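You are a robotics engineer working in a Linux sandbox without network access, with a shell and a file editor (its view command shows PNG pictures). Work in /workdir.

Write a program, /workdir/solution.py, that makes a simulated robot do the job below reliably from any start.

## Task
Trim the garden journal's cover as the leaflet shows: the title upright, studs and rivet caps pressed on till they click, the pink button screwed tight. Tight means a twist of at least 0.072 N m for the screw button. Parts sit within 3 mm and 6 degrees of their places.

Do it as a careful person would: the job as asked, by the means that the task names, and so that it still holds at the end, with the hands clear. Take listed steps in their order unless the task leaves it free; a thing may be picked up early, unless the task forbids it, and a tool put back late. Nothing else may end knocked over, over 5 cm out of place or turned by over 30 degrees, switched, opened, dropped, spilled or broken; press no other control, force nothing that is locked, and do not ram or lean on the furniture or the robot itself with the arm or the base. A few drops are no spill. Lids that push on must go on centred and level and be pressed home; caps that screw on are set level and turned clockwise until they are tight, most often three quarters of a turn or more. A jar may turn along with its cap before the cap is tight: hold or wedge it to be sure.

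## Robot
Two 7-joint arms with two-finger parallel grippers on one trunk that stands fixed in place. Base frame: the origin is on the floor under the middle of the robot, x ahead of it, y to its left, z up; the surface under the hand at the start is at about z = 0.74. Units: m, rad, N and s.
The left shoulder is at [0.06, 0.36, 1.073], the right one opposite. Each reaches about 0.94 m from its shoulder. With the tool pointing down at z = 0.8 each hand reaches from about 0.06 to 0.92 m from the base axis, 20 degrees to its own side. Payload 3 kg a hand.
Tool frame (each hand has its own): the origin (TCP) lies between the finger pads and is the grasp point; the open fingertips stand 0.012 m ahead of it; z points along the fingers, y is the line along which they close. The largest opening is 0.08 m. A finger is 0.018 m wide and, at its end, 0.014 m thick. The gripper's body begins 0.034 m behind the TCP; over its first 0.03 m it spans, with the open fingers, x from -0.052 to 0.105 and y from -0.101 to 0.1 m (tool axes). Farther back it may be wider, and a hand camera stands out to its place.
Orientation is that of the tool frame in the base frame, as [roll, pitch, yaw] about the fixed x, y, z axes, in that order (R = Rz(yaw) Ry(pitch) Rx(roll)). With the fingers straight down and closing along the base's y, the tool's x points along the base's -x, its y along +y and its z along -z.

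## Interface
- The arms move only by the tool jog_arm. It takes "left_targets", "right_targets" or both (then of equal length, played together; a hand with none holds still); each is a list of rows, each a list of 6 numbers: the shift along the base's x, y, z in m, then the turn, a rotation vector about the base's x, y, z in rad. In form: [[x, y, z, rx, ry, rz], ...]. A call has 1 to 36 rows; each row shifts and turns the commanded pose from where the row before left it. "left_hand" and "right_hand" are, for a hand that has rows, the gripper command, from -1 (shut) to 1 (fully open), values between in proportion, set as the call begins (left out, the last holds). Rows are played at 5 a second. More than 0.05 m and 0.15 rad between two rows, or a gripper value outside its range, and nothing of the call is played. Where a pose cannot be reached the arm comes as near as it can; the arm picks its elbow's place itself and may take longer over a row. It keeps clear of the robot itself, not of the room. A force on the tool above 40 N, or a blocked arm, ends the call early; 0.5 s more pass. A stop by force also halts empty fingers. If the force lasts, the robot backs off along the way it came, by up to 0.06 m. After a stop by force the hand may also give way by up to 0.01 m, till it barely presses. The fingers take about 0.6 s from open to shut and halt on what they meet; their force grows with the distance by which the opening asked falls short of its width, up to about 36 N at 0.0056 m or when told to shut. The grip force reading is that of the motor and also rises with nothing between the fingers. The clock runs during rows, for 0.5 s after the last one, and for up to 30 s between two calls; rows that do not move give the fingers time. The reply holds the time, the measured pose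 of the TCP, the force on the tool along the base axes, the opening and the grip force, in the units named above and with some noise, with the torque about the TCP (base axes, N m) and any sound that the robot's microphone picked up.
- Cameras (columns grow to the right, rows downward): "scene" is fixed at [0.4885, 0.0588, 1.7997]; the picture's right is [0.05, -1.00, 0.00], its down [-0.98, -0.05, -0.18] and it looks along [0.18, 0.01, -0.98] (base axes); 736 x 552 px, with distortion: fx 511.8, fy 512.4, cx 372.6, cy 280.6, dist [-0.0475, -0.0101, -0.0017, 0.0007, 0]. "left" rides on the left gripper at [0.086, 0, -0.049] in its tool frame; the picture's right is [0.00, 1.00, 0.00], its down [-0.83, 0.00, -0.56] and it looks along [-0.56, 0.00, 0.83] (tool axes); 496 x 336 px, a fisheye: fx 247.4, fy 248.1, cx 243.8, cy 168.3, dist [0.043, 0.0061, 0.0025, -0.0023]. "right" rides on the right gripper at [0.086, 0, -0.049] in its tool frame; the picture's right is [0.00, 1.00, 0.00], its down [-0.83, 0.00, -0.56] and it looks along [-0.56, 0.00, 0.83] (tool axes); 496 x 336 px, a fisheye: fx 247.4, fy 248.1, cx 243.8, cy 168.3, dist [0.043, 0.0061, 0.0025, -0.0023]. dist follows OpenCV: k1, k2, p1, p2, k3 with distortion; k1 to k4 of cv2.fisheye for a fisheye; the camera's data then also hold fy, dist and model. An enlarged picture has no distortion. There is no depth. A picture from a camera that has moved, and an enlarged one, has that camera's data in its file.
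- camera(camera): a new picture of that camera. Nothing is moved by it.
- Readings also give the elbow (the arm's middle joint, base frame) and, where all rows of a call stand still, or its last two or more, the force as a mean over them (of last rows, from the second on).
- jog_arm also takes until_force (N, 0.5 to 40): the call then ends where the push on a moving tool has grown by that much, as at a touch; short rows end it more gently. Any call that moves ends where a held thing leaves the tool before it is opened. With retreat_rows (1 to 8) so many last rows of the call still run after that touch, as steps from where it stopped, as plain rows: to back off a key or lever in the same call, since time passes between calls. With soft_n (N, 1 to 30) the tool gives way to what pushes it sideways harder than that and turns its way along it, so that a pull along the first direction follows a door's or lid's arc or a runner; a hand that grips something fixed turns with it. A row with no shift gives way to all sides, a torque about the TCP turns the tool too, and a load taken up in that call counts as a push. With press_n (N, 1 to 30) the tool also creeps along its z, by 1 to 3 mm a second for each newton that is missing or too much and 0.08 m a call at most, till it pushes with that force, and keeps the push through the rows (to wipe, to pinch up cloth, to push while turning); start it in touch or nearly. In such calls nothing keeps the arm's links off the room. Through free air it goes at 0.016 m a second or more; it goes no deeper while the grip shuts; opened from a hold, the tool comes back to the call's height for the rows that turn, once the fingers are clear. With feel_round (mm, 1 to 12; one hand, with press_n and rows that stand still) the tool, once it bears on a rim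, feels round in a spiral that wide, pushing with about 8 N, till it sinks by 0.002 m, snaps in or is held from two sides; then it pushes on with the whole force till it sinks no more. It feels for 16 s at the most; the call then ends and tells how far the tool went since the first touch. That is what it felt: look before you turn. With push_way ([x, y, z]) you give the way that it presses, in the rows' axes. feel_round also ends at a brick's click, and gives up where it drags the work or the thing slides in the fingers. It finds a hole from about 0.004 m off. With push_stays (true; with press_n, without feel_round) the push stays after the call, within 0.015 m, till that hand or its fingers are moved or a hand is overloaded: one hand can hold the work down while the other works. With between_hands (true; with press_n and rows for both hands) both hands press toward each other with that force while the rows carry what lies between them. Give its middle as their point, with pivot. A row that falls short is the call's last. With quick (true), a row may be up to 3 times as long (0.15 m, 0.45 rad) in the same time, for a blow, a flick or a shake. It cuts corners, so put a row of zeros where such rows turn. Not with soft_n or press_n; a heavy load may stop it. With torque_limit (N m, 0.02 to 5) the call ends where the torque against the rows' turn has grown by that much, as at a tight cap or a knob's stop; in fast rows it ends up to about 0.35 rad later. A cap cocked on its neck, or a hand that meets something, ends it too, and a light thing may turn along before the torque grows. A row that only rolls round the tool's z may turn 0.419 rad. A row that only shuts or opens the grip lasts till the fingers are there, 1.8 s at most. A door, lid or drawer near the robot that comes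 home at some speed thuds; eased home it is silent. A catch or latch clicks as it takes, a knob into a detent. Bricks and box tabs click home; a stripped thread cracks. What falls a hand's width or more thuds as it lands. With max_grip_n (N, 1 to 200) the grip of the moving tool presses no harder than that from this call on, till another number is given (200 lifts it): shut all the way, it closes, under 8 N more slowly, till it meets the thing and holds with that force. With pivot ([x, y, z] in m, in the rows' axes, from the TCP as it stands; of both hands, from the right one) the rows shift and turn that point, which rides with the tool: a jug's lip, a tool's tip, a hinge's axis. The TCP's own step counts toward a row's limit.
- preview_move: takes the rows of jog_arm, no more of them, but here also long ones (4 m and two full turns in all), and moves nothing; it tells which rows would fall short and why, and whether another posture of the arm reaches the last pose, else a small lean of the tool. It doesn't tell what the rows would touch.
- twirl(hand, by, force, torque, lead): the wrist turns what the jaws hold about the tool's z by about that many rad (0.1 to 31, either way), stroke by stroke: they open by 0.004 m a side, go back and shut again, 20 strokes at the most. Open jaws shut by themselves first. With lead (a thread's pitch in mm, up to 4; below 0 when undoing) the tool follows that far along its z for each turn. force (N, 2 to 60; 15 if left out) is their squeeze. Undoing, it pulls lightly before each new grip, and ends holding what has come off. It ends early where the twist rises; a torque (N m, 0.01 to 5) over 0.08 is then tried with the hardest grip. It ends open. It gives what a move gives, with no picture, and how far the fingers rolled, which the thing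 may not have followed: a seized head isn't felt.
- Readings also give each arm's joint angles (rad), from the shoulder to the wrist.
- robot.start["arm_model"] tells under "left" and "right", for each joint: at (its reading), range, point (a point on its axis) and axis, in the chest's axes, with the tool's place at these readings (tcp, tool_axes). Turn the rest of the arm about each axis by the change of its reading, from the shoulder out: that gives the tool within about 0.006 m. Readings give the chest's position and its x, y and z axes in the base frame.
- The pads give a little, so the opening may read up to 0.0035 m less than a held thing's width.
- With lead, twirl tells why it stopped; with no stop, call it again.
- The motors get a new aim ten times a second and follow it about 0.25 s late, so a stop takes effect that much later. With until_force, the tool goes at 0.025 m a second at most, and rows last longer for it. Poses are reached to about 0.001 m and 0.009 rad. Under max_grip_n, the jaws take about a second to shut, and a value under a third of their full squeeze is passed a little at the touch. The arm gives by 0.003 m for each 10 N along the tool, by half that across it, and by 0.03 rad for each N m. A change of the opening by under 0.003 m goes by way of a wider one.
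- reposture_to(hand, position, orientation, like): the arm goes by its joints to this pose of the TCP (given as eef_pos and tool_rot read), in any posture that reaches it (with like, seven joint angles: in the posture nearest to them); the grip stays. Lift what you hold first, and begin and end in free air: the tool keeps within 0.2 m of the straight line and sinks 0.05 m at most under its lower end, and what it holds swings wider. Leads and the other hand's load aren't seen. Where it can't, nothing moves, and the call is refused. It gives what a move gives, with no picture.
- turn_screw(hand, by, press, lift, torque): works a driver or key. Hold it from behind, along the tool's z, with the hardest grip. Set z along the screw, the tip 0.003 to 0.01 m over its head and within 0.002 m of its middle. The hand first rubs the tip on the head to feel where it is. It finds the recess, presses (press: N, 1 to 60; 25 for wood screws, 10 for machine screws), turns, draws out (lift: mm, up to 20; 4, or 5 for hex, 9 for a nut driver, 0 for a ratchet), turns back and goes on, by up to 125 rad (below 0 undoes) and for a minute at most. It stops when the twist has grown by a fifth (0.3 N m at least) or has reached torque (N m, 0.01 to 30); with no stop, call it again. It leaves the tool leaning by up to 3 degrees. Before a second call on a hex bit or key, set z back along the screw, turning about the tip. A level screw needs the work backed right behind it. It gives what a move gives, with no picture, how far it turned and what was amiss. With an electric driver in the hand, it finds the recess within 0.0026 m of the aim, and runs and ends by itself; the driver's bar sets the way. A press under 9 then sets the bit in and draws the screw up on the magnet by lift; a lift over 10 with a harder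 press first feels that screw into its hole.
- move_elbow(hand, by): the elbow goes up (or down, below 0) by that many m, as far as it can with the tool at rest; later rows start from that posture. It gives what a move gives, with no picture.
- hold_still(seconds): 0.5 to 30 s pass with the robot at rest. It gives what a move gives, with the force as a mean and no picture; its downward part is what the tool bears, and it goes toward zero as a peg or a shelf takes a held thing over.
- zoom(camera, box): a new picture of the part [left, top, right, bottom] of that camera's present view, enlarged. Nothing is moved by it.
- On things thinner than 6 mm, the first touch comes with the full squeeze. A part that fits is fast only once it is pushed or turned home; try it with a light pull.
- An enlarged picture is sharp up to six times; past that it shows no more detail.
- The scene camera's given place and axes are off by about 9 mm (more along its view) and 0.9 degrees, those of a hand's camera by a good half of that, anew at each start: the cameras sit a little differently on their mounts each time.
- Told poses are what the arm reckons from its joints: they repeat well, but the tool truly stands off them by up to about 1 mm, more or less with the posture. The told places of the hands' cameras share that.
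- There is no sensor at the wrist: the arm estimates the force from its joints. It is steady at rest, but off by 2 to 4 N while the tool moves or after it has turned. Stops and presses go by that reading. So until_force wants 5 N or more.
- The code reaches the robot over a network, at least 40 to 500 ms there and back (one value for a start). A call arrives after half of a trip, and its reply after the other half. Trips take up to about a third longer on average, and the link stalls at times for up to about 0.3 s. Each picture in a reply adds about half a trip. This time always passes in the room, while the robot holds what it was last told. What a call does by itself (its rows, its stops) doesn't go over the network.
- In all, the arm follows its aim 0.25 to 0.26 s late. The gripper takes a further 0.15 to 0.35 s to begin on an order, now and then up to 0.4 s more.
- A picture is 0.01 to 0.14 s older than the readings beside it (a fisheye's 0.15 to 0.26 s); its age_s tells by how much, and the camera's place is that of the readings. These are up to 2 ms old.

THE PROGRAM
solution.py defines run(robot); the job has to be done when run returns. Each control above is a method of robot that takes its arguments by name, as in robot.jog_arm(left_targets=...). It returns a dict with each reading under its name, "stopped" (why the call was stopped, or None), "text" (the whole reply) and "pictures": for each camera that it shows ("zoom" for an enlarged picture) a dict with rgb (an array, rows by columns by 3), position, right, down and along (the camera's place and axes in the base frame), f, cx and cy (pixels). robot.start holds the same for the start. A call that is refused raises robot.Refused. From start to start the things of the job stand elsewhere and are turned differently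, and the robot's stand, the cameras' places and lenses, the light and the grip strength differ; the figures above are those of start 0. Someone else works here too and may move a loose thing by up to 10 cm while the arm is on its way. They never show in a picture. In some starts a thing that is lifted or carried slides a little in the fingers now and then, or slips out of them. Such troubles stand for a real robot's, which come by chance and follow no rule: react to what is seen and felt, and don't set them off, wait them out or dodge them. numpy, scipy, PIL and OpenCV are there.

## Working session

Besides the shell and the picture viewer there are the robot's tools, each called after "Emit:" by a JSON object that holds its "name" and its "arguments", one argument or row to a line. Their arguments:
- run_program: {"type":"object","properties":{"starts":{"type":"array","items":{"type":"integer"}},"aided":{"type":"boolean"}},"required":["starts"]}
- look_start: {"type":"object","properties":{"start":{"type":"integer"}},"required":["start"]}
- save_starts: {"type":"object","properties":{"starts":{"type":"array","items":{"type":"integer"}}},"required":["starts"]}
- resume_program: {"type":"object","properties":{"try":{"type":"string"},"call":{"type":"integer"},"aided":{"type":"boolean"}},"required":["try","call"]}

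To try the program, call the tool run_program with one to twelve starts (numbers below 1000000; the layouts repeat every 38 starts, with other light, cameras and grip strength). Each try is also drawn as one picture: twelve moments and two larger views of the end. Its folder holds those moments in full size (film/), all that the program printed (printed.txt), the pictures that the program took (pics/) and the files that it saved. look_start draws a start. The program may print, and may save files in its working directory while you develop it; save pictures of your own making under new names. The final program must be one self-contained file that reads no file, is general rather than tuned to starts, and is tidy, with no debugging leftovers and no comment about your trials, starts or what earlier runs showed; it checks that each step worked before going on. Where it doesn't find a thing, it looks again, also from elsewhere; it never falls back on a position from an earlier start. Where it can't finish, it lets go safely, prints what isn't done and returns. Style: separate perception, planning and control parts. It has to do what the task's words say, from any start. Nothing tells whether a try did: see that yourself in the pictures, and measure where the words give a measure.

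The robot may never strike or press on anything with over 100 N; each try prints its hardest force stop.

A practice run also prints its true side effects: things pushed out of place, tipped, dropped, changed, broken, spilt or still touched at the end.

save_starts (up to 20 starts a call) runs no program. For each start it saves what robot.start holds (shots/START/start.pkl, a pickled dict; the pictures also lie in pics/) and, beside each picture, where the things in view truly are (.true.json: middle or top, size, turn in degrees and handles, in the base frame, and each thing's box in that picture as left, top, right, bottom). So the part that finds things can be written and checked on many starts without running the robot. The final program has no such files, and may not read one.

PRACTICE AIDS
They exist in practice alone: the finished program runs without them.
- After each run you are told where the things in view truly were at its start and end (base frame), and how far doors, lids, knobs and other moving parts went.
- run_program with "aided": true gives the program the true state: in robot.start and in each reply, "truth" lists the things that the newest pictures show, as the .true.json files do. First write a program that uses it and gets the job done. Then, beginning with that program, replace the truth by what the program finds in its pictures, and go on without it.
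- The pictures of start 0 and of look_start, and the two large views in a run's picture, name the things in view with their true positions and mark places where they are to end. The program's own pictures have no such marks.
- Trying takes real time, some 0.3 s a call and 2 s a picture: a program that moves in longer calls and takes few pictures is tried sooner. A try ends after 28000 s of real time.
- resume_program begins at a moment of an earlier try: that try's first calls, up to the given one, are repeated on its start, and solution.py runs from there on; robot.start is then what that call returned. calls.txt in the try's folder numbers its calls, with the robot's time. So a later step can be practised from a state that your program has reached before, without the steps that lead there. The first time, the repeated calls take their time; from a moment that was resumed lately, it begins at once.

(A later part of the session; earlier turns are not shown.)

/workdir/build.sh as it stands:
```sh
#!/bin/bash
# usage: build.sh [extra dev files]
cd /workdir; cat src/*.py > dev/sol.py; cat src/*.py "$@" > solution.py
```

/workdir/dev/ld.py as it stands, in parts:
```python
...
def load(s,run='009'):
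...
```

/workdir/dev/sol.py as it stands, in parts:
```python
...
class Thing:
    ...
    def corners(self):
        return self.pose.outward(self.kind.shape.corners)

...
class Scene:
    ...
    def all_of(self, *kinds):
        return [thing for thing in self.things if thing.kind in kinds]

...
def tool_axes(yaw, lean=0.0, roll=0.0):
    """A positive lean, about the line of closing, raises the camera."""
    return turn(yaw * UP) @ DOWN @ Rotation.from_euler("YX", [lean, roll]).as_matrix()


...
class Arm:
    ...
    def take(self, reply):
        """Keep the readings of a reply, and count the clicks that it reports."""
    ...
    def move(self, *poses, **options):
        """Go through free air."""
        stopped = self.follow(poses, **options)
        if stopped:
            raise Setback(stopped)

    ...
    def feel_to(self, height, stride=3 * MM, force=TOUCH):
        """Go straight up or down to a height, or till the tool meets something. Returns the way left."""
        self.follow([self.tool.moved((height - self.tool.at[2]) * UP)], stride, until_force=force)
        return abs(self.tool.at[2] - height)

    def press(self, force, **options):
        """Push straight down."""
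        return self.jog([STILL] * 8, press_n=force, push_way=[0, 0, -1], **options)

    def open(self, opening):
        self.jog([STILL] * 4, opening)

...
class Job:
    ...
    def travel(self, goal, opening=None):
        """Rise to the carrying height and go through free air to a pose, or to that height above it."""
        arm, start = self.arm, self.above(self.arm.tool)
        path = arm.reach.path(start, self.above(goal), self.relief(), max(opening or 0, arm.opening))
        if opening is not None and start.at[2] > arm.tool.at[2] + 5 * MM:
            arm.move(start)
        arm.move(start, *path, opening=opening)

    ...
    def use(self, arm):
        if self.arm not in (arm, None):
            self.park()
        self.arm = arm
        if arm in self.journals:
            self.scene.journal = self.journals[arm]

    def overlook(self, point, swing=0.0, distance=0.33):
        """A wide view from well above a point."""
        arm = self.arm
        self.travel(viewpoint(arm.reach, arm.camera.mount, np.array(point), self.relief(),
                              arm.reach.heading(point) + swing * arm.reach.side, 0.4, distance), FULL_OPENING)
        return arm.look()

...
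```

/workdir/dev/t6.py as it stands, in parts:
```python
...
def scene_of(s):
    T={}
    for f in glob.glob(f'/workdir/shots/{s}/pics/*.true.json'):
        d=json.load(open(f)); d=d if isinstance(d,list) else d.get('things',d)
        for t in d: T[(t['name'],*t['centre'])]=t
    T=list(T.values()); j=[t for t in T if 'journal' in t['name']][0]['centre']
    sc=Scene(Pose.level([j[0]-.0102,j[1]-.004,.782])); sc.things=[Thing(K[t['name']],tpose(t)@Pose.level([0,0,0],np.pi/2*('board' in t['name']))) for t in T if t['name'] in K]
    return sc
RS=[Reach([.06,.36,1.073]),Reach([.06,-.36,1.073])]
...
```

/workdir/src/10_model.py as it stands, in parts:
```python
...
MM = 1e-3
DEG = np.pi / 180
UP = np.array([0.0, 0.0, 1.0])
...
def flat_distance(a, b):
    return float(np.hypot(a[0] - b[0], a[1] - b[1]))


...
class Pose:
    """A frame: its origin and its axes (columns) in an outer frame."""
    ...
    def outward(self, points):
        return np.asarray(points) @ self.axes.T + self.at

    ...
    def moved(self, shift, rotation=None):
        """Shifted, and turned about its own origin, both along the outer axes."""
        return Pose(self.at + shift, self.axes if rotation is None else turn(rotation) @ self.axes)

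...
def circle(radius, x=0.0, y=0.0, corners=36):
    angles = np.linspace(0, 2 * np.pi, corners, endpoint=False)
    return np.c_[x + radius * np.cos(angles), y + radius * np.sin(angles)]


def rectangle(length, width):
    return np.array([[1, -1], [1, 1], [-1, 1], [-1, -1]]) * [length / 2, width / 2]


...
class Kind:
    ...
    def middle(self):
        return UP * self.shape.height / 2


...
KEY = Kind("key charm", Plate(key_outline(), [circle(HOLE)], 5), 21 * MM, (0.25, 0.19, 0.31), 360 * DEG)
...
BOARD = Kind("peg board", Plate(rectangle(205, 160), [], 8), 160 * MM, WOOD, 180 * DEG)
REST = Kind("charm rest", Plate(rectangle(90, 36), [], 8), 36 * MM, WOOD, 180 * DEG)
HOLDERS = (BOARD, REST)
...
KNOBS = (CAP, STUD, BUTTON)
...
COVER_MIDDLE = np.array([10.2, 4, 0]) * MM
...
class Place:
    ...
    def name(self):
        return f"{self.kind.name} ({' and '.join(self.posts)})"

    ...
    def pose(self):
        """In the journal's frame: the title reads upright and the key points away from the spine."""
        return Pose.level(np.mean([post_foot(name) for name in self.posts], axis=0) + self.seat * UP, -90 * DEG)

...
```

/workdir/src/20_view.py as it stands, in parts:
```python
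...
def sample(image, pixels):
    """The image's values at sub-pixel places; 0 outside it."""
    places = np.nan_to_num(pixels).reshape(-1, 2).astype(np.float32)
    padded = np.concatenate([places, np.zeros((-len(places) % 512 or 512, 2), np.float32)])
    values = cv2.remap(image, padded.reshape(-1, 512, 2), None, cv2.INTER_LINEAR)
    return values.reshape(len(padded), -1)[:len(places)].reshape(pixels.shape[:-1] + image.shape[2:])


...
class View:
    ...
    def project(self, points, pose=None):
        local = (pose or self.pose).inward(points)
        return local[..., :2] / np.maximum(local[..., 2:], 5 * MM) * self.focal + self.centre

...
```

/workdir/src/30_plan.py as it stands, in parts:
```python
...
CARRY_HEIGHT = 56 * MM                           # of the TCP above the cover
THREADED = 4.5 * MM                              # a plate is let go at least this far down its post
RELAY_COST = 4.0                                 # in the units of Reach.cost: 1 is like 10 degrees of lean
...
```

```bash
cd /workdir; cat src/50_job.py dev/trace.py dev/t6.py
```

```text
# ======================================================================================
# The job
# ======================================================================================

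TRIES_PER_PART = 8
PRESS = 20.0                                     # N, on caps and studs
TIGHT = 0.11                                     # N m, with a margin over the 0.072 that is asked for


class Job:
    def __init__(self, robot):
        self.robot = robot
        self.arms = [Arm(robot, "left"), Arm(robot, "right")]
        self.arm = None                          # the arm at work; the other one is parked
        self.scene = None
        self.journals = {}                       # the journal's pose as each arm reckons it
        self.load = None                         # the part in the hand, with its pose in the tool frame

    # ------------------------------------------------------------ getting about

    def relief(self):
        return self.scene.relief() if self.scene else Relief(TABLE_GUESS)

    @property
    def carry_height(self):
        return (self.scene.table if self.scene else TABLE_GUESS) + COVER_HEIGHT + CARRY_HEIGHT

    def above(self, tool):
        return tool.moved(max(0, self.carry_height - tool.at[2]) * UP)

    def travel(self, goal, opening=None):
        """Rise to the carrying height and go through free air to a pose, or to that height above it."""
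        arm, start = self.arm, self.above(self.arm.tool)
        path = arm.reach.path(start, self.above(goal), self.relief(), max(opening or 0, arm.opening))
        if opening is not None and start.at[2] > arm.tool.at[2] + 5 * MM:
            arm.move(start)
        arm.move(start, *path, opening=opening)

    def park(self):
        self.travel(Pose(self.arm.reach.shoulder + [0.32, 0.17 * self.arm.reach.side, -0.05], DOWN))

    def use(self, arm):
        if self.arm not in (arm, None):
            self.park()
        self.arm = arm
        if arm in self.journals:
            self.scene.journal = self.journals[arm]

    def overlook(self, point, swing=0.0, distance=0.33):
        """A wide view from well above a point."""
        arm = self.arm
        self.travel(viewpoint(arm.reach, arm.camera.mount, np.array(point), self.relief(),
                              arm.reach.heading(point) + swing * arm.reach.side, 0.4, distance), FULL_OPENING)
        return arm.look()

    def close_views(self, thing, yaw):
        """Go to one viewpoint of a thing after another."""
        arm = self.arm
        for tool in islice(close_viewpoints(arm.reach, arm.camera.mount, thing.corners.mean(axis=0),
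                                            self.scene.relief(pick=thing), yaw, self.carry_height), 3):
            self.travel(tool, FULL_OPENING)
            yield

    def look_at(self, thing):
        middle = (thing.corners.min(axis=0) + thing.corners.max(axis=0)) / 2
        return self.arm.look(middle, np.linalg.norm(thing.corners - middle, axis=1).max() + 12 * MM)

    # ------------------------------------------------------------ learning the table

    def survey(self):
        """Look over the table with both hands, calibrate their cameras and find everything."""
        views = []
        self.use(self.arms[1])
        for arm in self.arms:
            self.use(arm)
            side = arm.reach.side
            overviews = [self.overlook((x, 0.05 + side * y, TABLE_GUESS)) for x, y in ((0.55, 0.26), (0.76, 0.28), (0.72, 0))]
            arm.camera.table_tones = np.median(np.concatenate([view.tones[view.clear > 0] for view in overviews]), axis=0)
            views += overviews + self.calibrate(overviews)
        self.scene.leaflet = find_leaflet(views, self.scene.table)
        for kind in (*HOLDERS, *PLATES, *KNOBS):
            self.scene.scan(views, kind)

    def calibrate(self, overviews):
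        """Calibrate the working arm's camera. Returns the views of the journal that it took for that."""
        arm = self.arm
        for attempt in range(4):
            journal = self.scene.journal if self.journals else find_journal(overviews, TABLE_GUESS)
            if journal is None:
                overviews = [self.overlook((0.6 + 0.05 * attempt, y, TABLE_GUESS), -0.4 * attempt) for y in (0.3, 0.1, -0.1)]
                continue
            self.scene = Scene(journal, find_leaflet(overviews, TABLE_GUESS))
            views = []
            for swing, lean in ((-2.3, 0.3), (-1.2, 0.0), (1.1, 0.0), (0.0, 0.1)):
                yaw = arm.reach.heading(journal.at) + (swing + 0.15 * attempt) * arm.reach.side
                self.travel(viewpoint(arm.reach, arm.camera.mount, journal.at, self.relief(), yaw, lean, 0.21), FULL_OPENING)
                views.append(arm.look(journal.outward(COVER_MIDDLE), 0.12))
            self.travel(arm.tool.moved([-0.15, 0.03 * attempt * arm.reach.side, 0]), 30 * MM)
            journal = calibrate(arm.look(arm.tool.outward(PAD_MIDDLE), 36 * MM), views, journal)
            if journal:
                self.journals[arm] = self.scene.journal = journal
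                return views
        raise Setback(f"the {arm.side} camera does not find the journal's posts")

    def search(self, kind, near):
        """Look for a missing part, first where it was last known and then all over the table."""
        scene = self.scene
        spots = sorted(level_grid((0.45, -0.4), (0.86, 0.51), scene.table, 0.2).reshape(-1, 3),
                       key=lambda point: flat_distance(point, near))
        near = np.array([*np.clip(near[:2], (0.45, -0.5), (0.86, 0.5)), scene.table])
        for point, swing in [(near, 0), (near, -2.4), *product(spots, [0]), *product(spots, [-2.4])]:
            if self.arm.reach.side * point[1] < -0.1:
                self.use(next(arm for arm in self.arms if arm is not self.arm))
            view = self.overlook(point, swing, 0.27)
            for other in (*HOLDERS, *KNOBS):
                scene.scan([view], other)
            if scene.scan([view], kind, (0, PEG_SHOULDER - 4 * MM, COVER_HEIGHT + 4 * MM)) or scene.all_of(kind):
                return

    def examine(self, part, yaw):
        """Look at a loose part closely and return it as it is now, or None if it is not there."""
        scene, kind = self.scene, part.kind
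        views = []
        for _ in self.close_views(part, yaw):
            if not views:
                wide = self.arm.look()
                for other in set(KNOBS) - {kind}:
                    scene.scan([wide], other)
                scene.forget(part)
                height = part.middle[2] - kind.middle[2] - scene.table
                nearby = [thing for thing in scene.scan([wide], kind, [height])
                          if flat_distance(thing.middle, part.middle) < kind.shape.radius + 15 * MM]
                if not nearby:
                    continue
                part = min(nearby, key=lambda thing: flat_distance(thing.middle, part.middle))
            views.append(self.look_at(part))
            found = measure(views, part, 3 * MM) if len(views) > 1 else None
            if found:
                found.pose = grip_frame(found)
                scene.note(found)
                return found
        scene.forget(part)
        return None

    # ------------------------------------------------------------ handling a part

    def pick(self, part, grip):
        arm, kind = self.arm, part.kind
        self.travel(grip.tool, grip.opening)
        arm.settle(grip.tool.moved((np.ptp(part.corners[:, 2]) + 10 * MM) * UP))
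        if all(arm.feel_to(grip.tool.at[2], 5 * MM) > 1.2 * MM for _ in range(2)):
            raise Setback("the fingers met something beside the part")
        fit = fit_edges([self.look_at(part)], kind.shape, part.pose, [2 * MM, 2 * MM, 0.1 * MM, 0, 0, 2 * DEG])
        if fit.support < 0.35:
            raise Setback("the part is not between the fingers")
        arm.open(0)
        if not arm.holds(kind):
            arm.open(grip.opening)
            raise Setback("the fingers did not close on the part")
        held = arm.tool.inverse() @ fit.pose
        self.load = Thing(kind, held.moved([0, -held.outward(kind.middle)[1], 0]))
        self.scene.forget(part)
        arm.move(arm.tool.moved(14 * MM * UP), stride=4 * MM)

    def let_go(self, opening):
        self.arm.open(opening)
        self.load = None
        self.arm.move(self.arm.tool.moved(15 * MM * UP), self.above(self.arm.tool), stride=15 * MM)

    def check_load(self):
        """Measure how the part lies in the fingers now."""
        arm, kind = self.arm, self.load.kind
        if not arm.holds(kind):
            raise Setback("the part has left the fingers")
        held = measure_in_hand(self.look_at(Thing(kind, arm.tool @ self.load.pose)), kind, self.load.pose)
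        if held is None:
            raise Setback("the part does not lie in the fingers as it should")
        return held

    def set_down(self):
        """Put the held part on a free spot of the table, to be gripped anew."""
        arm, scene, kind = self.arm, self.scene, self.load.kind
        relief = scene.relief()
        plans = (setting_down(arm.reach, kind, self.load.pose, point, relief, scene.journal.yaw - np.pi / 2)
                 for point in free_spots(scene, kind, arm.tool.at)[::4])
        plan = next(filter(None, plans), None)
        if plan is None:
            raise Setback("there is no room to put the part down")
        self.travel(plan.tool)
        arm.move(plan.tool.moved(25 * MM * UP), stride=25 * MM)
        if all(arm.feel_to(plan.tool.at[2], 5 * MM) > 7 * MM for _ in range(2)):
            scene.note(Thing(STUD, Pose.level([*arm.tool.outward(self.load.middle)[:2], scene.table])))
            raise Setback("something stands where the part was to be put down")
        scene.note(Thing(kind, Pose.level([*arm.tool.outward(self.load.middle)[:2], scene.table],
                                          (arm.tool @ self.load.pose).yaw)))
        self.let_go(plan.opening)

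    def line_up(self, place, plan, relief):
        """Bring the held part exactly over its posts. Returns the final plan and the part's pose in the hand."""
        arm, scene = self.arm, self.scene
        self.travel(plan.tool)
        view = arm.look(load=[self.load.corners])
        self.journals[arm] = scene.journal = refine_journal(view, scene.journal, scene.bare_posts, 4 * MM,
                                                            np.array([1.5 * MM, 1.5 * MM, 0.15 * MM, 0.3 * DEG]))[0]
        held = self.load.pose
        for measured in range(5):
            plan = placing(arm.reach, place, held, scene.journal, relief, plan.tool)
            if plan is None:
                raise Setback("the part cannot be fitted as it lies in the fingers")
            lowest = Thing(place.kind, plan.tool @ held).corners[:, 2].min()
            over = plan.tool.moved((scene.journal.at[2] + place.seat + place.rise + 5 * MM - lowest) * UP)
            shift, rotation = over.at - arm.tool.at, turn_between(arm.tool.axes, over.axes)
            if np.linalg.norm(rotation) > 12 * DEG:
                self.travel(over)
            arm.settle(over)
            if measured and np.linalg.norm(shift) < 2 * MM and np.linalg.norm(rotation) < 2 * DEG:
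                return plan, held
            held = self.check_load()
        raise Setback("the part keeps shifting in the fingers")

    def height_over_seat(self, place, held):
        return (self.arm.tool @ held).at[2] - self.scene.journal.at[2] - place.seat

    def thread_on(self, place, plan, held):
        """Lower the held part over its posts, feeling round for them if it catches on their tips."""
        arm = self.arm
        for _ in range(2):
            if arm.feel_to(plan.tool.at[2]) < 1.2 * MM or self.height_over_seat(place, held) < place.rise - 2.5 * MM:
                return
        arm.press(10, feel_round=3)
        if self.height_over_seat(place, self.check_load()) > place.rise - 2 * MM:
            raise Setback("the part does not go onto its post")

    def press_home(self, place, clicks):
        """Press a cap or stud till it clicks, or else is found fast by a light pull."""
        arm = self.arm
        for force in (PRESS, 1.4 * PRESS):
            arm.press(force)
            if arm.clicks > clicks:
                return
        if arm.feel_to(arm.tool.at[2] + 6 * MM, MM, 6) < 4 * MM:
            raise Setback(f"the {place.kind.name} did not click")

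    def screw_tight(self, place):
        arm = self.arm
        for _ in range(7):
            seat = (self.scene.journal @ place.pose).at
            tool = Pose(seat + (FINGERTIP + 3 * MM) * UP, tool_axes(arm.reach.yaw(arm.tool)))
            if flat_distance(arm.tool.at, seat) > 3 * MM or arm.tool.at[2] > tool.at[2] + 5 * MM:
                self.travel(tool, BUTTON.width + 12 * MM)
            arm.settle(tool)
            if arm.twirl(4 * np.pi, TIGHT) and arm.twirl(1.0, TIGHT):
                return self.let_go(BUTTON.width + 12 * MM)
        raise Setback("the button does not come tight")

    def inspect(self, place):
        """Measure the part at a place. Returns it, or None, and whether it sits as it should."""
        kind = place.kind
        expected = Thing(kind, self.scene.journal @ place.pose)
        views, found = [], None
        for _ in self.close_views(expected, self.arm.reach.yaw(self.arm.tool)):
            views.append(self.look_at(expected))
            found = measure(views, expected, 3 * MM) if len(views) > 1 else None
            if found:
                error = expected.pose.inverse() @ found.pose
                if (np.hypot(*error.at[:2]) < 2.5 * MM and abs(error.at[2]) < 1.5 * MM and error.tilt < 6 * DEG
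                        and abs(wrap(error.yaw, kind.symmetry or 1e-6)) < 4.5 * DEG):
                    return found, True
        return found, False

    def fit(self, places):
        """Fit the held part at one of the places if this hand can, else put it down for another grip."""
        arm, scene, kind = self.arm, self.scene, self.load.kind
        reliefs = {place: scene.relief(place=place) for place in places}
        plans = {place: placing(arm.reach, place, self.load.pose, scene.journal, reliefs[place]) for place in places}
        if not any(plans.values()):
            return self.set_down()
        place = min((place for place in places if plans[place]), key=lambda place: plans[place].cost)
        plan, held = self.line_up(place, plans[place], reliefs[place])
        clicks = arm.clicks
        self.thread_on(place, plan, held)
        if kind in (CAP, STUD):
            self.press_home(place, clicks)
        self.let_go(plan.opening)
        if kind is BUTTON:
            self.screw_tight(place)
        found, sits = self.inspect(place)
        if not sits:
            if found:
                scene.note(found)
            raise Setback("the part does not sit in its place")
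        scene.fitted.append(place)

    def fetch_and_fit(self, places):
        """Take one part of the places' kind a step nearer to its place."""
        scene, kind = self.scene, places[0].kind
        if not scene.all_of(kind):
            self.search(kind, self.arm.tool.at)
        for part in sorted(scene.all_of(kind), key=lambda thing: thing.middle[1]):
            options = {arm: best_grip(arm.reach, part, places, scene) for arm in self.arms}
            if any(options.values()):
                break
        else:
            raise Setback("none is found within reach")
        self.use(min((arm for arm in self.arms if options[arm]),
                     key=lambda arm: options[arm].cost + 0.3 * (arm is not self.arm)))
        part = self.examine(part, self.arm.reach.yaw(options[self.arm].tool))
        grip = part and best_grip(self.arm.reach, part, places, scene)
        if not grip:
            raise Setback("it is not where it was seen")
        self.pick(part, grip)
        self.fit(places)

    def recover(self):
        """After a setback: get the hand clear and empty."""
        arm = self.arm
        arm.jog([STILL] * 3)
        if self.load and arm.opening > 3 * MM:
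            self.set_down()
        self.load = None

    def do_stage(self, stage):
        for _ in range(TRIES_PER_PART * len(stage)):
            places = [place for place in stage if place not in self.scene.fitted]
            if not places:
                break
            try:
                if self.load:
                    self.recover()
                self.fetch_and_fit(places)
            except (Setback, self.robot.Refused) as setback:
                print(f"{stage[0].kind.name}: {setback}")
        return all(place in self.scene.fitted for place in stage)

    def run(self):
        self.survey()
        for stage in STAGES:
            if not self.do_stage(stage):
                break
        self.recover()
        self.park()
        missing = [place.name for stage in STAGES for place in stage if place not in self.scene.fitted]
        print("Not done: " + "; ".join(missing) if missing else "The cover is trimmed.")


def run(robot):
    Job(robot).run()


# ---- dev tracing
import pickle, time, sys, traceback
_T=open('trace.txt','w',buffering=1); _LOG=[]; _ST={'clock':0,'n':0,'truth':[]}
np.set_printoptions(precision=1,suppress=True,linewidth=220)
def _f(x):
    if isinstance(x,Pose): return f"P{x.at*1e3} y{x.yaw/DEG:.1f} t{x.tilt/DEG:.1f}"
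    if isinstance(x,Thing): return f"<{x.kind.name.split()[-1]} {_f(x.pose)} s{x.score:.2f}>"
    if isinstance(x,Fit): return f"<fit {_f(x.pose)} s{x.support:.2f} v{x.in_view:.2f}>"
    if isinstance(x,Grip): return f"<grip c{x.cost:.1f} {_f(x.tool)} o{x.opening*1e3:.0f}>"
    if isinstance(x,(Kind,Place)): return x.name
    if isinstance(x,Arm): return x.side
    if isinstance(x,(list,tuple)): return '['+' '.join(filter(None,map(_f,x)))+']'
    if isinstance(x,(bool,np.bool_,str)) or x is None: return str(x)[:90]
    if isinstance(x,(float,int,np.floating)): return f"{x:.4g}"
    return ''
def _say(*a): print(f"{_ST['n']:3d} {_ST['clock']:5.0f}",*a,file=_T)
def _wrap(owner,name,args=False,pre=False):
    get=(lambda:owner[name]) if isinstance(owner,dict) else (lambda:getattr(owner,name)); fn=get()
    def w(*a,**k):
        if pre: _say('>',name,_f(a))
        r=fn(*a,**k)
        if not pre: _say(' ',name,_f(a) if args else '',k or '','->',_f(r),(f"@{a[0].tool.at*1e3} F{_ST.get(a[0].side)}" if isinstance(a[0],Arm) else ''),_near(r,a))
        return r
    owner.__setitem__(name,w) if isinstance(owner,dict) else setattr(owner,name,w)
def _near(r,a):
    if isinstance(r,Pose) and isinstance(a[0],View) and isinstance(a[1],Kind): r=Thing(a[1],a[0].tool@r)
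    if not isinstance(r,Thing): return ''
    c=[t for t in _ST['truth'] if t['name']==r.kind.name]
    if not c: return ''
    m=r.pose.outward(r.kind.middle+[0.0254*(r.kind is KEY),0,0]); t=min(c,key=lambda t:np.linalg.norm(t['centre']-m))
    return f"ERR {(m-t['centre'])*1e3} yaw {wrap(r.pose.yaw-t['yaw']*DEG,r.kind.symmetry or 1e-6)/DEG:.1f} tilt {r.pose.tilt/DEG:.0f}/{t['tilt']}"
class _Robot:
    def __init__(s,r): s.r=r; s.start=r.start; s.Refused=r.Refused; _LOG.append(('start',{},r.start))
    def __getattr__(s,n):
        def call(**k):
            if 'HOOK' in globals(): HOOK(s,n,k)
            r=getattr(s.r,n)(**k); _ST['n']+=1; _ST['clock']=r.get('clock') or _ST['clock']; _ST['truth']=r.get('truth') or _ST['truth']
            for side in ('left','right'): _ST[side]=r.get(side+'_ft_force',_ST.get(side))
            q=dict(r); q['pictures']={c:{**p,'rgb':cv2.imencode('.png',p['rgb'],[cv2.IMWRITE_PNG_COMPRESSION,1])[1]} for c,p in (r.get('pictures') or {}).items()}
            _LOG.append((n,k,q))
            for l in r['text'].split('\n'):
                if l.startswith(('heard','stopped','fingers rolled','the left tool','the right tool')) or 'reach' in l: _say('      !',l[:130])
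            return r
        return call
for _n in ('measure','measure_in_hand','refine_journal','best_grip','calibrate','find_journal'): _wrap(globals(),_n)
for _n in ('search','pick','set_down','line_up','screw_tight','use','examine','rake','scoop','nudge'):
    if hasattr(Job,_n): _wrap(Job,_n,pre=True)
for _n in ('feel_to','press','twirl'): _wrap(Arm,_n,True)
_wrap(Job,'inspect')
_survey=Job.survey
def _s(self):
    _ST['job']=self; _survey(self); _say('things',*map(_f,self.scene.things))
Job.survey=_s
_init=Setback.__init__
def _i(self,*a): _say('SETBACK',*a); Exception.__init__(self,*a)
Setback.__init__=_i
_run=run
def run(robot):
    try: _run(_Robot(robot))
    finally:
        _say('cpu',time.process_time()); pickle.dump(_LOG,open('log.pkl','wb'))
from ld import *
import json,glob
K.update({k.name:k for k in HOLDERS})
def scene_of(s):
    T={}
    for f in glob.glob(f'/workdir/shots/{s}/pics/*.true.json'):
        d=json.load(open(f)); d=d if isinstance(d,list) else d.get('things',d)
        for t in d: T[(t['name'],*t['centre'])]=t
    T=list(T.values()); j=[t for t in T if 'journal' in t['name']][0]['centre']
    sc=Scene(Pose.level([j[0]-.0102,j[1]-.004,.782])); sc.things=[Thing(K[t['name']],tpose(t)@Pose.level([0,0,0],np.pi/2*('board' in t['name']))) for t in T if t['name'] in K]
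    return sc
RS=[Reach([.06,.36,1.073]),Reach([.06,-.36,1.073])]
if __name__=='__main__':
  for s in map(int,sys.argv[1:]):
    sc=scene_of(s); out=[]; t0=time.time()
    for stage in STAGES:
        places=list(stage)
        for part in sorted(sc.all_of(stage[0].kind),key=lambda t:t.middle[1]):
            o=[(best_grip(r,part,places,sc),r) for r in RS]; o=[x for x in o if x[0]]; n=part.kind.name.split()[-1][:3]
            p=places[0]
            if not o: out.append(f'{n}:NONE{part.middle[:2]}')
            else:
                g,r=min(o,key=lambda x:x[0].cost); held=g.tool.inverse()@part.pose
                pl=[(placing(r,p,held,sc.journal,sc.relief(pick=part,place=p)),p) for p in places]; pl=[x for x in pl if x[0]]
                if pl: p=min(pl,key=lambda x:x[0].cost)[1]
                out.append(f"{n}:{'LR'[int(r.side<0)]}{180-g.tool.tilt/DEG:.0f}{'' if pl else '*'}")
            places.remove(p); sc.fitted.append(p); sc.forget(part)
    print(s,*out,round(time.time()-t0))
```

View /workdir/start0/pics/000_scene.png

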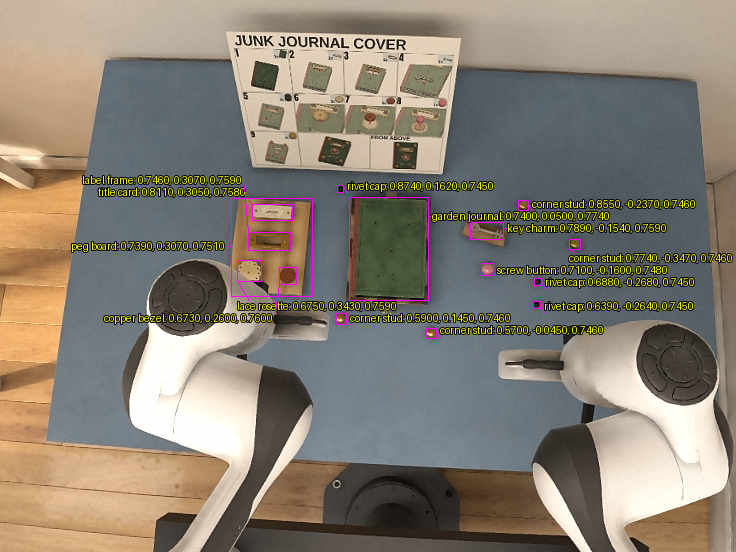

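```bash
cd /workdir; cat dev/ld.py dev/mont.py; sed -i 's/^THREADED = 4.5 \* MM  /THREADED = 4.0 * MM  /' src/30_plan.py; ./build.sh dev/trace.py; cd dev; time python3 t6.py 14 9 1
```

```text
import sys,pickle,time
sys.path.insert(0,'/workdir/dev')
from sol import *
import sol
from mont import mont
np.set_printoptions(precision=2,suppress=True,linewidth=190)
STARTS=(1,3,6,11,13,15,17,18)
def load(s,run='009'):
    st=pickle.load(open(f'/workdir/shots/{s}/start.pkl','rb')); L=pickle.load(open(f'/workdir/runs/{run}_start{s}/log.pkl','rb'))
    cams={k:Camera(st['pictures'][k],Pose(np.array(st[k+'_eef_pos']),Rotation.from_euler('xyz',st[k+'_tool_rot']).as_matrix())) for k in('left','right')}
    V=[]
    for l in L:
        v=View(l['pic'],cams[l['side']],Pose(l['pos'],l['R']),l['open']); v.l=l; v.side=l['side']; v.tag=l['tag']; V.append(v)
    for k in cams: cams[k].table_tones=np.median(np.concatenate([v.tones[v.clear>0] for v in V if v.tag=='S' and v.side==k]),axis=0)
    T={(t['name'],*t['centre']):t for l in L for t in l['truth']}
    return cams,V,list(T.values())
K={k.name:k for k in (CARD,FRAME,KEY,ROSETTE,BEZEL,CAP,STUD,BUTTON)}
def tpose(t):
    p=Pose.level([*t['centre'][:2],t['foot_top_z'][0]],t['yaw']*DEG)
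    return p@Pose.level([-25.4*MM,0,0]) if 'key' in t['name'] else p
def draw(v,items,im=None,col=(0,255,0)):
    im=v.rgb.copy() if im is None else im
    for shape,pose in items:
        for u in v.project(world_edges(v,shape,pose)[0]): cv2.circle(im,tuple((np.clip(u,-999,999)*16).astype(int).tolist()),10,col,-1,16,4)
    return im
import sys
from PIL import Image, ImageDraw
def mont(files,out,cols=2,scale=1.0,label=True):
    ims=[Image.open(f).convert('RGB') if isinstance(f,str) else Image.fromarray(f) for f in files]
    ims=[i.resize((int(i.width*scale),int(i.height*scale)),Image.LANCZOS) for i in ims]
    w=max(i.width for i in ims);h=max(i.height for i in ims)
    rows=(len(ims)+cols-1)//cols
    M=Image.new('RGB',(w*cols,h*rows))
    d=ImageDraw.Draw(M)
    for k,i in enumerate(ims):
        M.paste(i,((k%cols)*w,(k//cols)*h))
        if label and isinstance(files[k],str): d.text(((k%cols)*w+3,(k//cols)*h+3),files[k][-34:],fill=(255,255,0))
    M.save(out)
if __name__=='__main__':
    mont(sys.argv[4:],sys.argv[1],int(sys.argv[2]),float(sys.argv[3]))
14 car:L0 fra:L0 cha:L0 cap:R0 cap:R15 cap:L0 ros:L0 bez:L0 but:L0 stu:R0 stu:L0 stu:L0 stu:L0 12
9 car:L0 fra:L0 cha:L0 cap:R0 cap:R5 cap:L0 ros:L0 bez:L0 but:R10 stu:R0 stu:R5 stu:L0 stu:L0 10
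1 car:L0 fra:L0 cha:L0 cap:R20 cap:L0 cap:L0 ros:L0 bez:L0 but:L0 stu:R0 stu:L0 stu:L0 stu:L15 11
real	0m32.529s
user	0m31.798s
sys	0m0.662s
```

Emit:
{"name": "run_program", "arguments": {
  "starts": [14],
  "aided": true
}}

```text
start 14: the program ran to its end; ended at 204 s after 81 calls; force stops 0; side effects: none; picture: runs/015_start14/film.png
truly, at the start (base frame, m): title card middle [0.76, 0.363, 0.758], turned -87.0 degrees; label frame middle [0.695, 0.36, 0.759], turned -87.0 degrees; lace rosette middle [0.621, 0.392, 0.759], turned -87.0 degrees; copper bezel middle [0.625, 0.309, 0.76], turned -87.0 degrees; key charm middle [0.693, -0.019, 0.759], turned -67.0 degrees; corner stud middle [0.481, 0.143, 0.746], turned -163.0 degrees; corner stud middle [0.508, 0.04, 0.746], turned -130.0 degrees; corner stud middle [0.606, -0.032, 0.746], turned 86.0 degrees; corner stud middle [0.634, -0.179, 0.746], turned -28.0 degrees; rivet cap middle [0.55, 0.057, 0.745], turned 83.0 degrees; rivet cap middle [0.587, -0.267, 0.745], turned 28.0 degrees; rivet cap middle [0.738, -0.128, 0.745], turned 16.0 degrees; screw button middle [0.571, -0.084, 0.748], turned -139.0 degrees; peg board middle [0.687, 0.36, 0.751], turned -87.0 degrees; charm rest middle [0.693, -0.019, 0.751], turned -67.0 degrees; garden journal middle [0.69, 0.15, 0.774], turned -90.0 degrees
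truly, at the end (base frame, m): title card middle [0.739, 0.146, 0.783], turned -90.0 degrees; label frame middle [0.42, -0.06, 0.742], turned -80.0 degrees; lace rosette middle [0.621, 0.392, 0.759], turned -87.0 degrees; copper bezel middle [0.625, 0.309, 0.76], turned -87.0 degrees; key charm middle [0.693, -0.019, 0.759], turned -67.0 degrees; corner stud middle [0.481, 0.143, 0.746], turned -163.0 degrees; corner stud middle [0.508, 0.04, 0.746], turned -130.0 degrees; corner stud middle [0.606, -0.032, 0.746], turned 86.0 degrees; corner stud middle [0.634, -0.179, 0.746], turned -28.0 degrees; rivet cap middle [0.55, 0.057, 0.745], turned 83.0 degrees; rivet cap middle [0.587, -0.267, 0.745], turned 28.0 degrees; rivet cap middle [0.738, -0.128, 0.745], turned 16.0 degrees; screw button middle [0.571, -0.084, 0.748], turned -139.0 degrees; peg board middle [0.687, 0.36, 0.751], turned -87.0 degrees
label frame: it is not where it was seen
label frame: none is found within reach
label frame: none is found within reach
label frame: none is found within reach
label frame: none is found within reach
label frame: none is found within reach
label frame: none is found within reach
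Not done: label frame (label, spine side and label, open side); key charm (key); rivet cap (label, spine side); rivet cap (label, open side); rivet cap (key); lace rosette (screw); copper bezel (screw); screw button (screw); corner stud (head, spine side); corner stud (head, open side); corner stud (foot, spine side); corner stud (foot, open side)
```

```bash
cd /workdir; cut -c1-260 runs/015_start14/trace.txt | head -70
```

```text
  0     0 > use [right]
  0     0 > use [left]
  7    13   find_journal   -> P[678.3 141.  782. ] y-0.2 t0.0  
 17    36   refine_journal   -> [P[680.8 145.1 783.2] y-0.1 t0.0 [screw label, spine side label, open side key upper key guide lower key guide head, spine side head, open side foot, spine side foot, open side]]  
 17    36   refine_journal   -> [P[681.1 146.3 783. ] y-0.2 t0.0 [screw label, spine side label, open side key upper key guide lower key guide head, spine side head, open side foot, spine side foot, open side]]  
 17    36   refine_journal   -> [P[678.7 146.5 782.8] y0.0 t0.0 [screw label, spine side label, open side key upper key guide lower key guide head, spine side head, open side foot, spine side foot, open side]]  
 17    36   refine_journal   -> [P[679.8 147.1 783.2] y-0.1 t0.0 [screw label, spine side label, open side key upper key guide lower key guide head, spine side head, open side foot, spine side foot, open side]]  
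 17    36   refine_journal   -> [P[701.2 145.  783.4] y179.9 t0.0 [head, spine side head, open side foot, spine side foot, open side]]  
 17    36   refine_journal   -> [P[701.7 146.2 783.4] y179.8 t0.0 [head, spine side head, open side foot, spine side]]  
 17    36   refine_journal   -> [P[698.9 146.5 783. ] y-179.9 t0.0 [head, spine side head, open side foot, spine side foot, open side]]  
 17    36   refine_journal   -> [P[700.2 147.1 783.3] y179.9 t0.0 [head, spine side head, open side foot, spine side foot, open side]]  
 17    36   calibrate   -> P[679.7 145.9 783. ] y0.1 t0.0  
 17    36 > use [right]
 34    75   refine_journal   -> [P[681.3 145.2 782.7] y0.1 t0.0 [screw label, spine side label, open side key upper key guide lower key guide head, spine side head, open side foot, spine side foot, open side]]  
 34    75   refine_journal   -> [P[681.  144.6 781.8] y0.1 t0.0 [screw label, spine side label, open side key upper key guide lower key guide head, spine side head, open side foot, spine side foot, open side]]  
 34    75   refine_journal   -> [P[679.8 144.8 781.8] y-0.0 t0.0 [screw label, spine side label, open side key upper key guide lower key guide head, spine side head, open side foot, spine side foot, open side]]  
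 34    75   refine_journal   -> [P[680.4 144.  782. ] y-0.0 t0.0 [screw label, spine side label, open side key upper key guide lower key guide head, spine side head, open side foot, spine side foot, open side]]  
 34    75   refine_journal   -> [P[701.7 145.2 782.8] y-179.9 t0.0 [head, spine side head, open side foot, spine side foot, open side]]  
 34    75   refine_journal   -> [P[701.4 144.6 782.1] y-180.0 t0.0 [head, spine side head, open side foot, spine side foot, open side]]  
 34    75   refine_journal   -> [P[700.1 144.8 782. ] y180.0 t0.0 [head, spine side head, open side foot, spine side foot, open side]]  
 34    75   refine_journal   -> [P[700.8 143.9 782.2] y-180.0 t0.0 [head, spine side head, open side foot, spine side foot, open side]]  
 34    75   calibrate   -> P[680.4 144.9 782.4] y-0.1 t0.0  
 34    75 things <board P[687.2 359.2 740.4] y2.7 t0.0 s0.68> <rest P[692.9 -20.2 740.4] y113.5 t0.0 s0.49> <card P[759.3 362.7 757.4] y92.7 t0.0 s0.77> <frame P[695.  359.3 757.4] y92.7 t0.0 s0.67> <charm P[683.1   2.8 757.4] y-66.8 t0.0 s0.62> <rosette P[620
 34    75   best_grip   -> <grip c1.8 P[759.3 362.7 764.3] y-87.3 t180.0 o42>  
 34    75   best_grip   -> None  
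 34    75 > use [left]
 35   110 > examine [<card P[759.3 362.7 757.4] y92.7 t0.0 s0.77> 1.618]
 40   120   measure   -> <card P[759.9 362.8 756.8] y-87.2 t0.5 s0.88>  ERR [-0.1 -0.2  0.2] yaw -0.2 tilt 1/0
 40   120   best_grip   -> <grip c1.2 P[759.8 362.8 763.7] y92.8 t179.5 o42>  
 40   120 > pick [<card P[759.9 362.8 756.8] y-87.2 t0.5 s0.88> <grip c1.2 P[759.8 362.8 763.7] y92.8 t179.5 o42>]
 43   130   feel_to [left 0.7637 0.005]  -> 0.000979 @[760.9 363.2 764.7] F[-0.3, 0.1, -0.7] 
 46   135 > line_up [title card (label, spine side and label, open side) <grip c1.0 P[739.  146.3 795.7] y90.5 t179.9 o38>]
 48   138   refine_journal   -> [P[679.6 146.2 782.9] y0.1 t0.0 [screw label, spine side upper key guide lower key guide head, spine side foot, open side]]  
 50   140   measure_in_hand   -> P[0.3 0.1 7.3] y-179.8 t179.8  ERR [0.3 0.3 0.5] yaw 0.2 tilt 0/0
 52   145   feel_to [left 0.7958]  -> 0.0001815 @[739.  145.7 795.6] F[-2.3, 0.4, -0.5] 
 58   154   measure   -> <card P[739.1 145.9 781.9] y-89.9 t0.6 s0.96>  ERR [ 0.1 -0.1  0.3] yaw 0.1 tilt 1/0
 58   154   inspect   -> [<card P[739.1 145.9 781.9] y-89.9 t0.6 s0.96> True]  
 58   154   best_grip   -> <grip c1.1 P[695.  359.3 764.7] y92.7 t180.0 o46>  
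 58   154   best_grip   -> None  
 58   154 > use [left]
 58   154 > examine [<frame P[695.  359.3 757.4] y92.7 t0.0 s0.67> -1.524]
 63   162   measure   -> <frame P[695.  360.  756.6] y92.7 t0.4 s0.88>  ERR [-0.  -0.  -0.6] yaw -0.3 tilt 0/0
 63   162   best_grip   -> <grip c1.1 P[695.  360.  763.9] y92.7 t179.6 o46>  
 63   162 > pick [<frame P[695.  360.  756.6] y92.7 t0.4 s0.88> <grip c1.1 P[695.  360.  763.9] y92.7 t179.6 o46>]
 66   170   feel_to [left 0.7639 0.005]  -> 0.0003216 @[695.1 360.1 763.6] F[-1.4, 0.0, -1.7] 
 69   175 > set_down []
 72   184   feel_to [left 0.7536 0.005]  -> 0.0001068 @[420.2 -59.9 753.7] F[-0.4, -1.1, -0.7] 
 74   188   best_grip   -> <grip c2.1 P[420.2 -59.7 753.6] y100.0 t180.0 o46>  
 74   188   best_grip   -> <grip c5.9 P[420.2 -59.7 753.6] y-80.0 t180.0 o46>  
 74   188 > use [left]
 74   188 > examine [<frame P[420.2 -59.7 740.9] y100.0 t0.0 s1.00> -1.396]
 79   195   measure   -> <frame P[420.2 -59.5 739.9] y99.7 t0.3 s0.81>  ERR [ 0.2  0.5 -0.3] yaw -0.3 tilt 0/0
 79   195   best_grip   -> None  
 79   195 SETBACK it is not where it was seen
 79   195   best_grip   -> None  
 79   195   best_grip   -> None  
 79   195 SETBACK none is found within reach
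 79   195   best_grip   -> None  
 79   195   best_grip   -> None  
 79   195 SETBACK none is found within reach
 79   195   best_grip   -> None  
 79   195   best_grip   -> None  
 79   195 SETBACK none is found within reach
 79   195   best_grip   -> None  
 79   195   best_grip   -> None  
 79   195 SETBACK none is found within reach
 79   195   best_grip   -> None  
 79   195   best_grip   -> None  
 79   195 SETBACK none is found within reach
 79   195   best_grip   -> None  
```

```bash
cd /workdir/dev; cat > t7.py <<'E'
from t6 import *
im=np.full((620,1250,3),255,np.uint8)
def px(p): return (int(620-p[1]*1000),int(1000-p[0]*1000))
ims=[]
for s in range(20):
    sc=scene_of(s); j=sc.journal.outward(COVER_MIDDLE)
    T={}
    for f in glob.glob(f'/workdir/shots/{s}/pics/*.true.json'):
        d=json.load(open(f)); d=d if isinstance(d,list) else d.get('things',d)
        for t in d: T[t['name']]=t
    b=sc.all_of(BOARD)[0]; r=sc.all_of(REST)
    far=[(t.kind.name[-3:],t.middle[:2].round(3).tolist(),round(min(flat_distance(t.middle,x.shoulder) for x in RS),3)) for t in sc.things if t.kind not in HOLDERS and min(flat_distance(t.middle,x.shoulder) for x in RS)>0.8]
    print(s,'J',j[:2],'B',b.middle[:2],'leaf',T.get('leaflet',{}).get('centre'),'key',[(k.middle[:2],round(k.pose.yaw/DEG)) for k in sc.all_of(KEY)],far)
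    sg=1 if b.middle[1]>j[1] else -1
    for t in sc.things:
        p=(t.middle-j)*[1,1,1]+[.74,0,0]
        if t.kind in KNOBS: cv2.circle(im,px(p),int(t.kind.shape.radius*1000),(255,0,0) if j[0]>.72 else (0,0,255),1)
        if t.kind in HOLDERS: cv2.polylines(im,[np.array([px((c-j)+[.74,0,0]) for c in t.corners[:4]])],True,(150,150,150))
cv2.rectangle(im,px((.74+.114,.086)),px((.74-.114,-.086)),(0,120,0),2)
cv2.imwrite('/workdir/v/a.png',im[...,::-1])
E
python3 t7.py
```

```text
0 J [0.74 0.05] B [0.74 0.31] leaf None key [(array([ 0.8 , -0.13]), -104)] [('tud', [0.855, -0.237], 0.804), ('cap', [0.874, 0.162], 0.838)]
1 J [0.69 0.15] B [0.6  0.39] leaf None key [(array([ 0.65, -0.07]), -74)] [('cap', [0.824, -0.032], 0.831)]
2 J [0.69 0.1 ] B [0.7  0.36] leaf None key [(array([ 0.78, -0.13]), -125)] [('tud', [0.87, -0.184], 0.829), ('cap', [0.845, 0.097], 0.828)]
3 J [0.74 0.1 ] B [0.78 0.31] leaf None key [(array([ 0.76, -0.16]), -91)] [('cap', [0.869, -0.068], 0.86), ('ton', [0.884, 0.044], 0.883)]
4 J [0.69 0.1 ] B [0.62 0.32] leaf None key [(array([ 0.71, -0.12]), -87)] [('tud', [0.814, -0.063], 0.81)]
5 J [0.74 0.1 ] B [0.66 0.32] leaf None key [(array([ 0.81, -0.14]), -111)] []
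6 J [0.74 0.2 ] B [0.79 0.42] leaf None key [(array([0.68, 0.01]), -61)] [('ard', [0.864, 0.434], 0.807), ('tud', [0.801, 0.031], 0.811)]
7 J [0.69 0.15] B [0.72 0.37] leaf None key [(array([0.77, 0.01]), -91)] [('tud', [0.828, -0.058], 0.825), ('cap', [0.819, -0.014], 0.834)]
8 J [0.69 0.  ] B [0.72 0.29] leaf None key [(array([ 0.78, -0.14]), -105)] []
9 J [0.69 0.1 ] B [0.66 0.34] leaf None key [(array([ 0.64, -0.1 ]), -115)] []
10 J [0.69 0.15] B [0.73 0.39] leaf None key [(array([ 0.65, -0.1 ]), -118)] [('tud', [0.81, 0.017], 0.825), ('cap', [0.827, -0.077], 0.818)]
11 J [0.69 0.  ] B [0.61 0.24] leaf None key [(array([ 0.76, -0.23]), -119)] [('cap', [0.831, 0.044], 0.833)]
12 J [0.69 0.  ] B [0.6  0.25] leaf None key [(array([ 0.75, -0.24]), -114)] [('tud', [0.832, -0.074], 0.823)]
13 J [0.69 0.15] B [0.66 0.44] leaf None key [(array([ 0.7, -0.1]), -70)] [('cap', [0.883, -0.086], 0.867)]
14 J [0.69 0.15] B [0.69 0.36] leaf None key [(array([0.68, 0.  ]), -67)] []
15 J [0.74 0.1 ] B [0.74 0.33] leaf None key [(array([ 0.8 , -0.12]), -116)] [('tud', [0.886, -0.043], 0.885), ('tud', [0.858, -0.171], 0.82), ('cap', [0.843, -0.014], 0.856)]
16 J [0.69 0.05] B [0.6  0.29] leaf None key [(array([ 0.76, -0.15]), -119)] []
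17 J [0.74 0.05] B [0.7  0.28] leaf None key [(array([ 0.82, -0.15]), -113)] [('tud', [0.876, 0.185], 0.835), ('ton', [0.885, -0.193], 0.842)]
18 J [0.69 0.05] B [0.58 0.31] leaf None key [(array([ 0.82, -0.07]), -117)] [('arm', [0.822, -0.067], 0.816), ('cap', [0.906, -0.167], 0.868)]
19 J [0.69 0.1 ] B [0.7  0.37] leaf None key [(array([ 0.76, -0.04]), -69)] []
```

View /workdir/v/a.png

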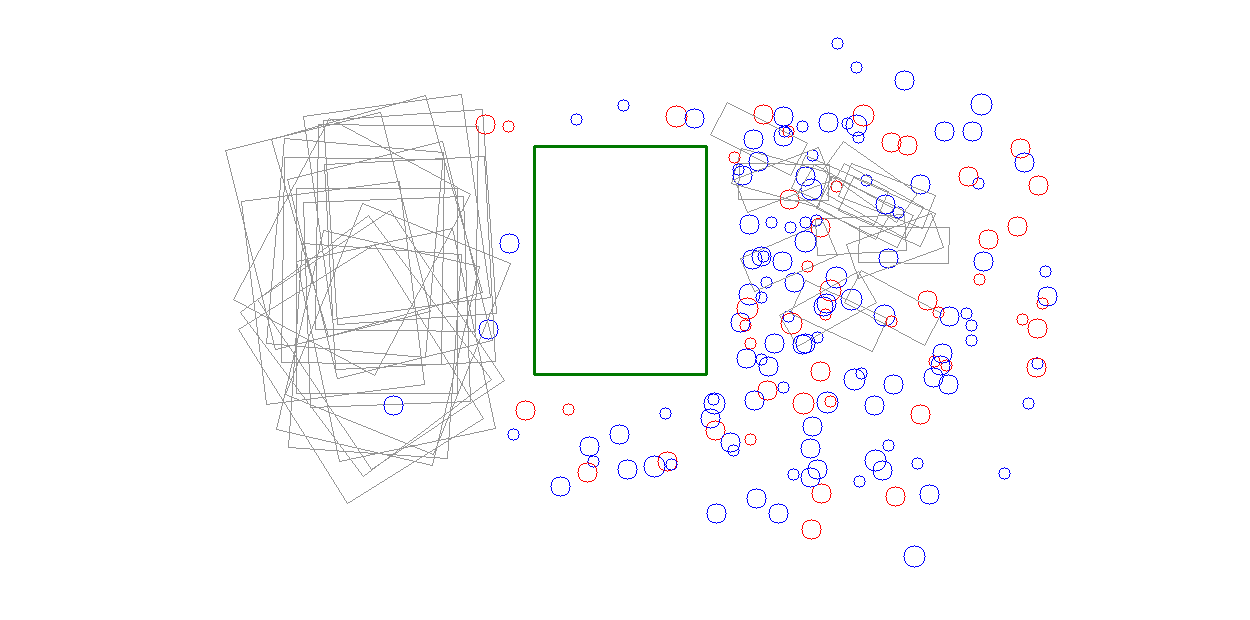

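```bash
cd /workdir; cat > dev/e11.py <<'E'

def run(robot):
    np.set_printoptions(precision=1,suppress=True,linewidth=200)
    job=Job(robot); job.use(job.arms[0]); arm=job.arm
    v=job.overlook((0.42,0.45,0.74))
    # table edge
    t=v.tones; ref=np.median(t[v.clear>0],axis=0)
    for y in (0.35,0.45,0.55):
        pts=np.array([[x,y,.74] for x in np.arange(.45,.2,-.001)]); c=sample(t,v.project(pts))-ref
        bad=np.abs(c[:,1:]).max(1)>0.15; print('edge',y,pts[bad.argmax()]*1e3); edge=pts[bad.argmax()][0]
    def touch(tag,x,yaw,lean,roll=0,op=0.0):
        ax=tool_axes(yaw*DEG,lean*DEG,roll*DEG)
        job.travel(Pose(np.array([x,0.55,0.8]),ax),op)
        arm.move(Pose(np.array([x,0.55,0.765]),ax))
        arm.feel_to(0.68,3*MM,6)
        arm.press(5,push_stays=True)
        r=robot.hold_still(seconds=0.5); arm.take(r)
        print(tag,yaw,lean,roll,'TCP-table',(arm.tool.at-[edge,0,.74])*1e3,'down',-arm.tool.axes[2]*100,r['left_ft_force'],r['left_torque'])
        arm.move(arm.tool.moved(.03*UP))
    touch('tip',edge+.05,0,0)
    for lean in (0,10,20,30,40):
        touch('side',edge-.035,-90,lean)
    for lean in (0,20):
        touch('end',edge-.085,-90,lean)
    for lean in (0,10,15,20,30,40):
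        touch('box',edge-.014-lean*.0003,0,lean)
E
./build.sh dev/e11.py
```

```text
(no output)
```

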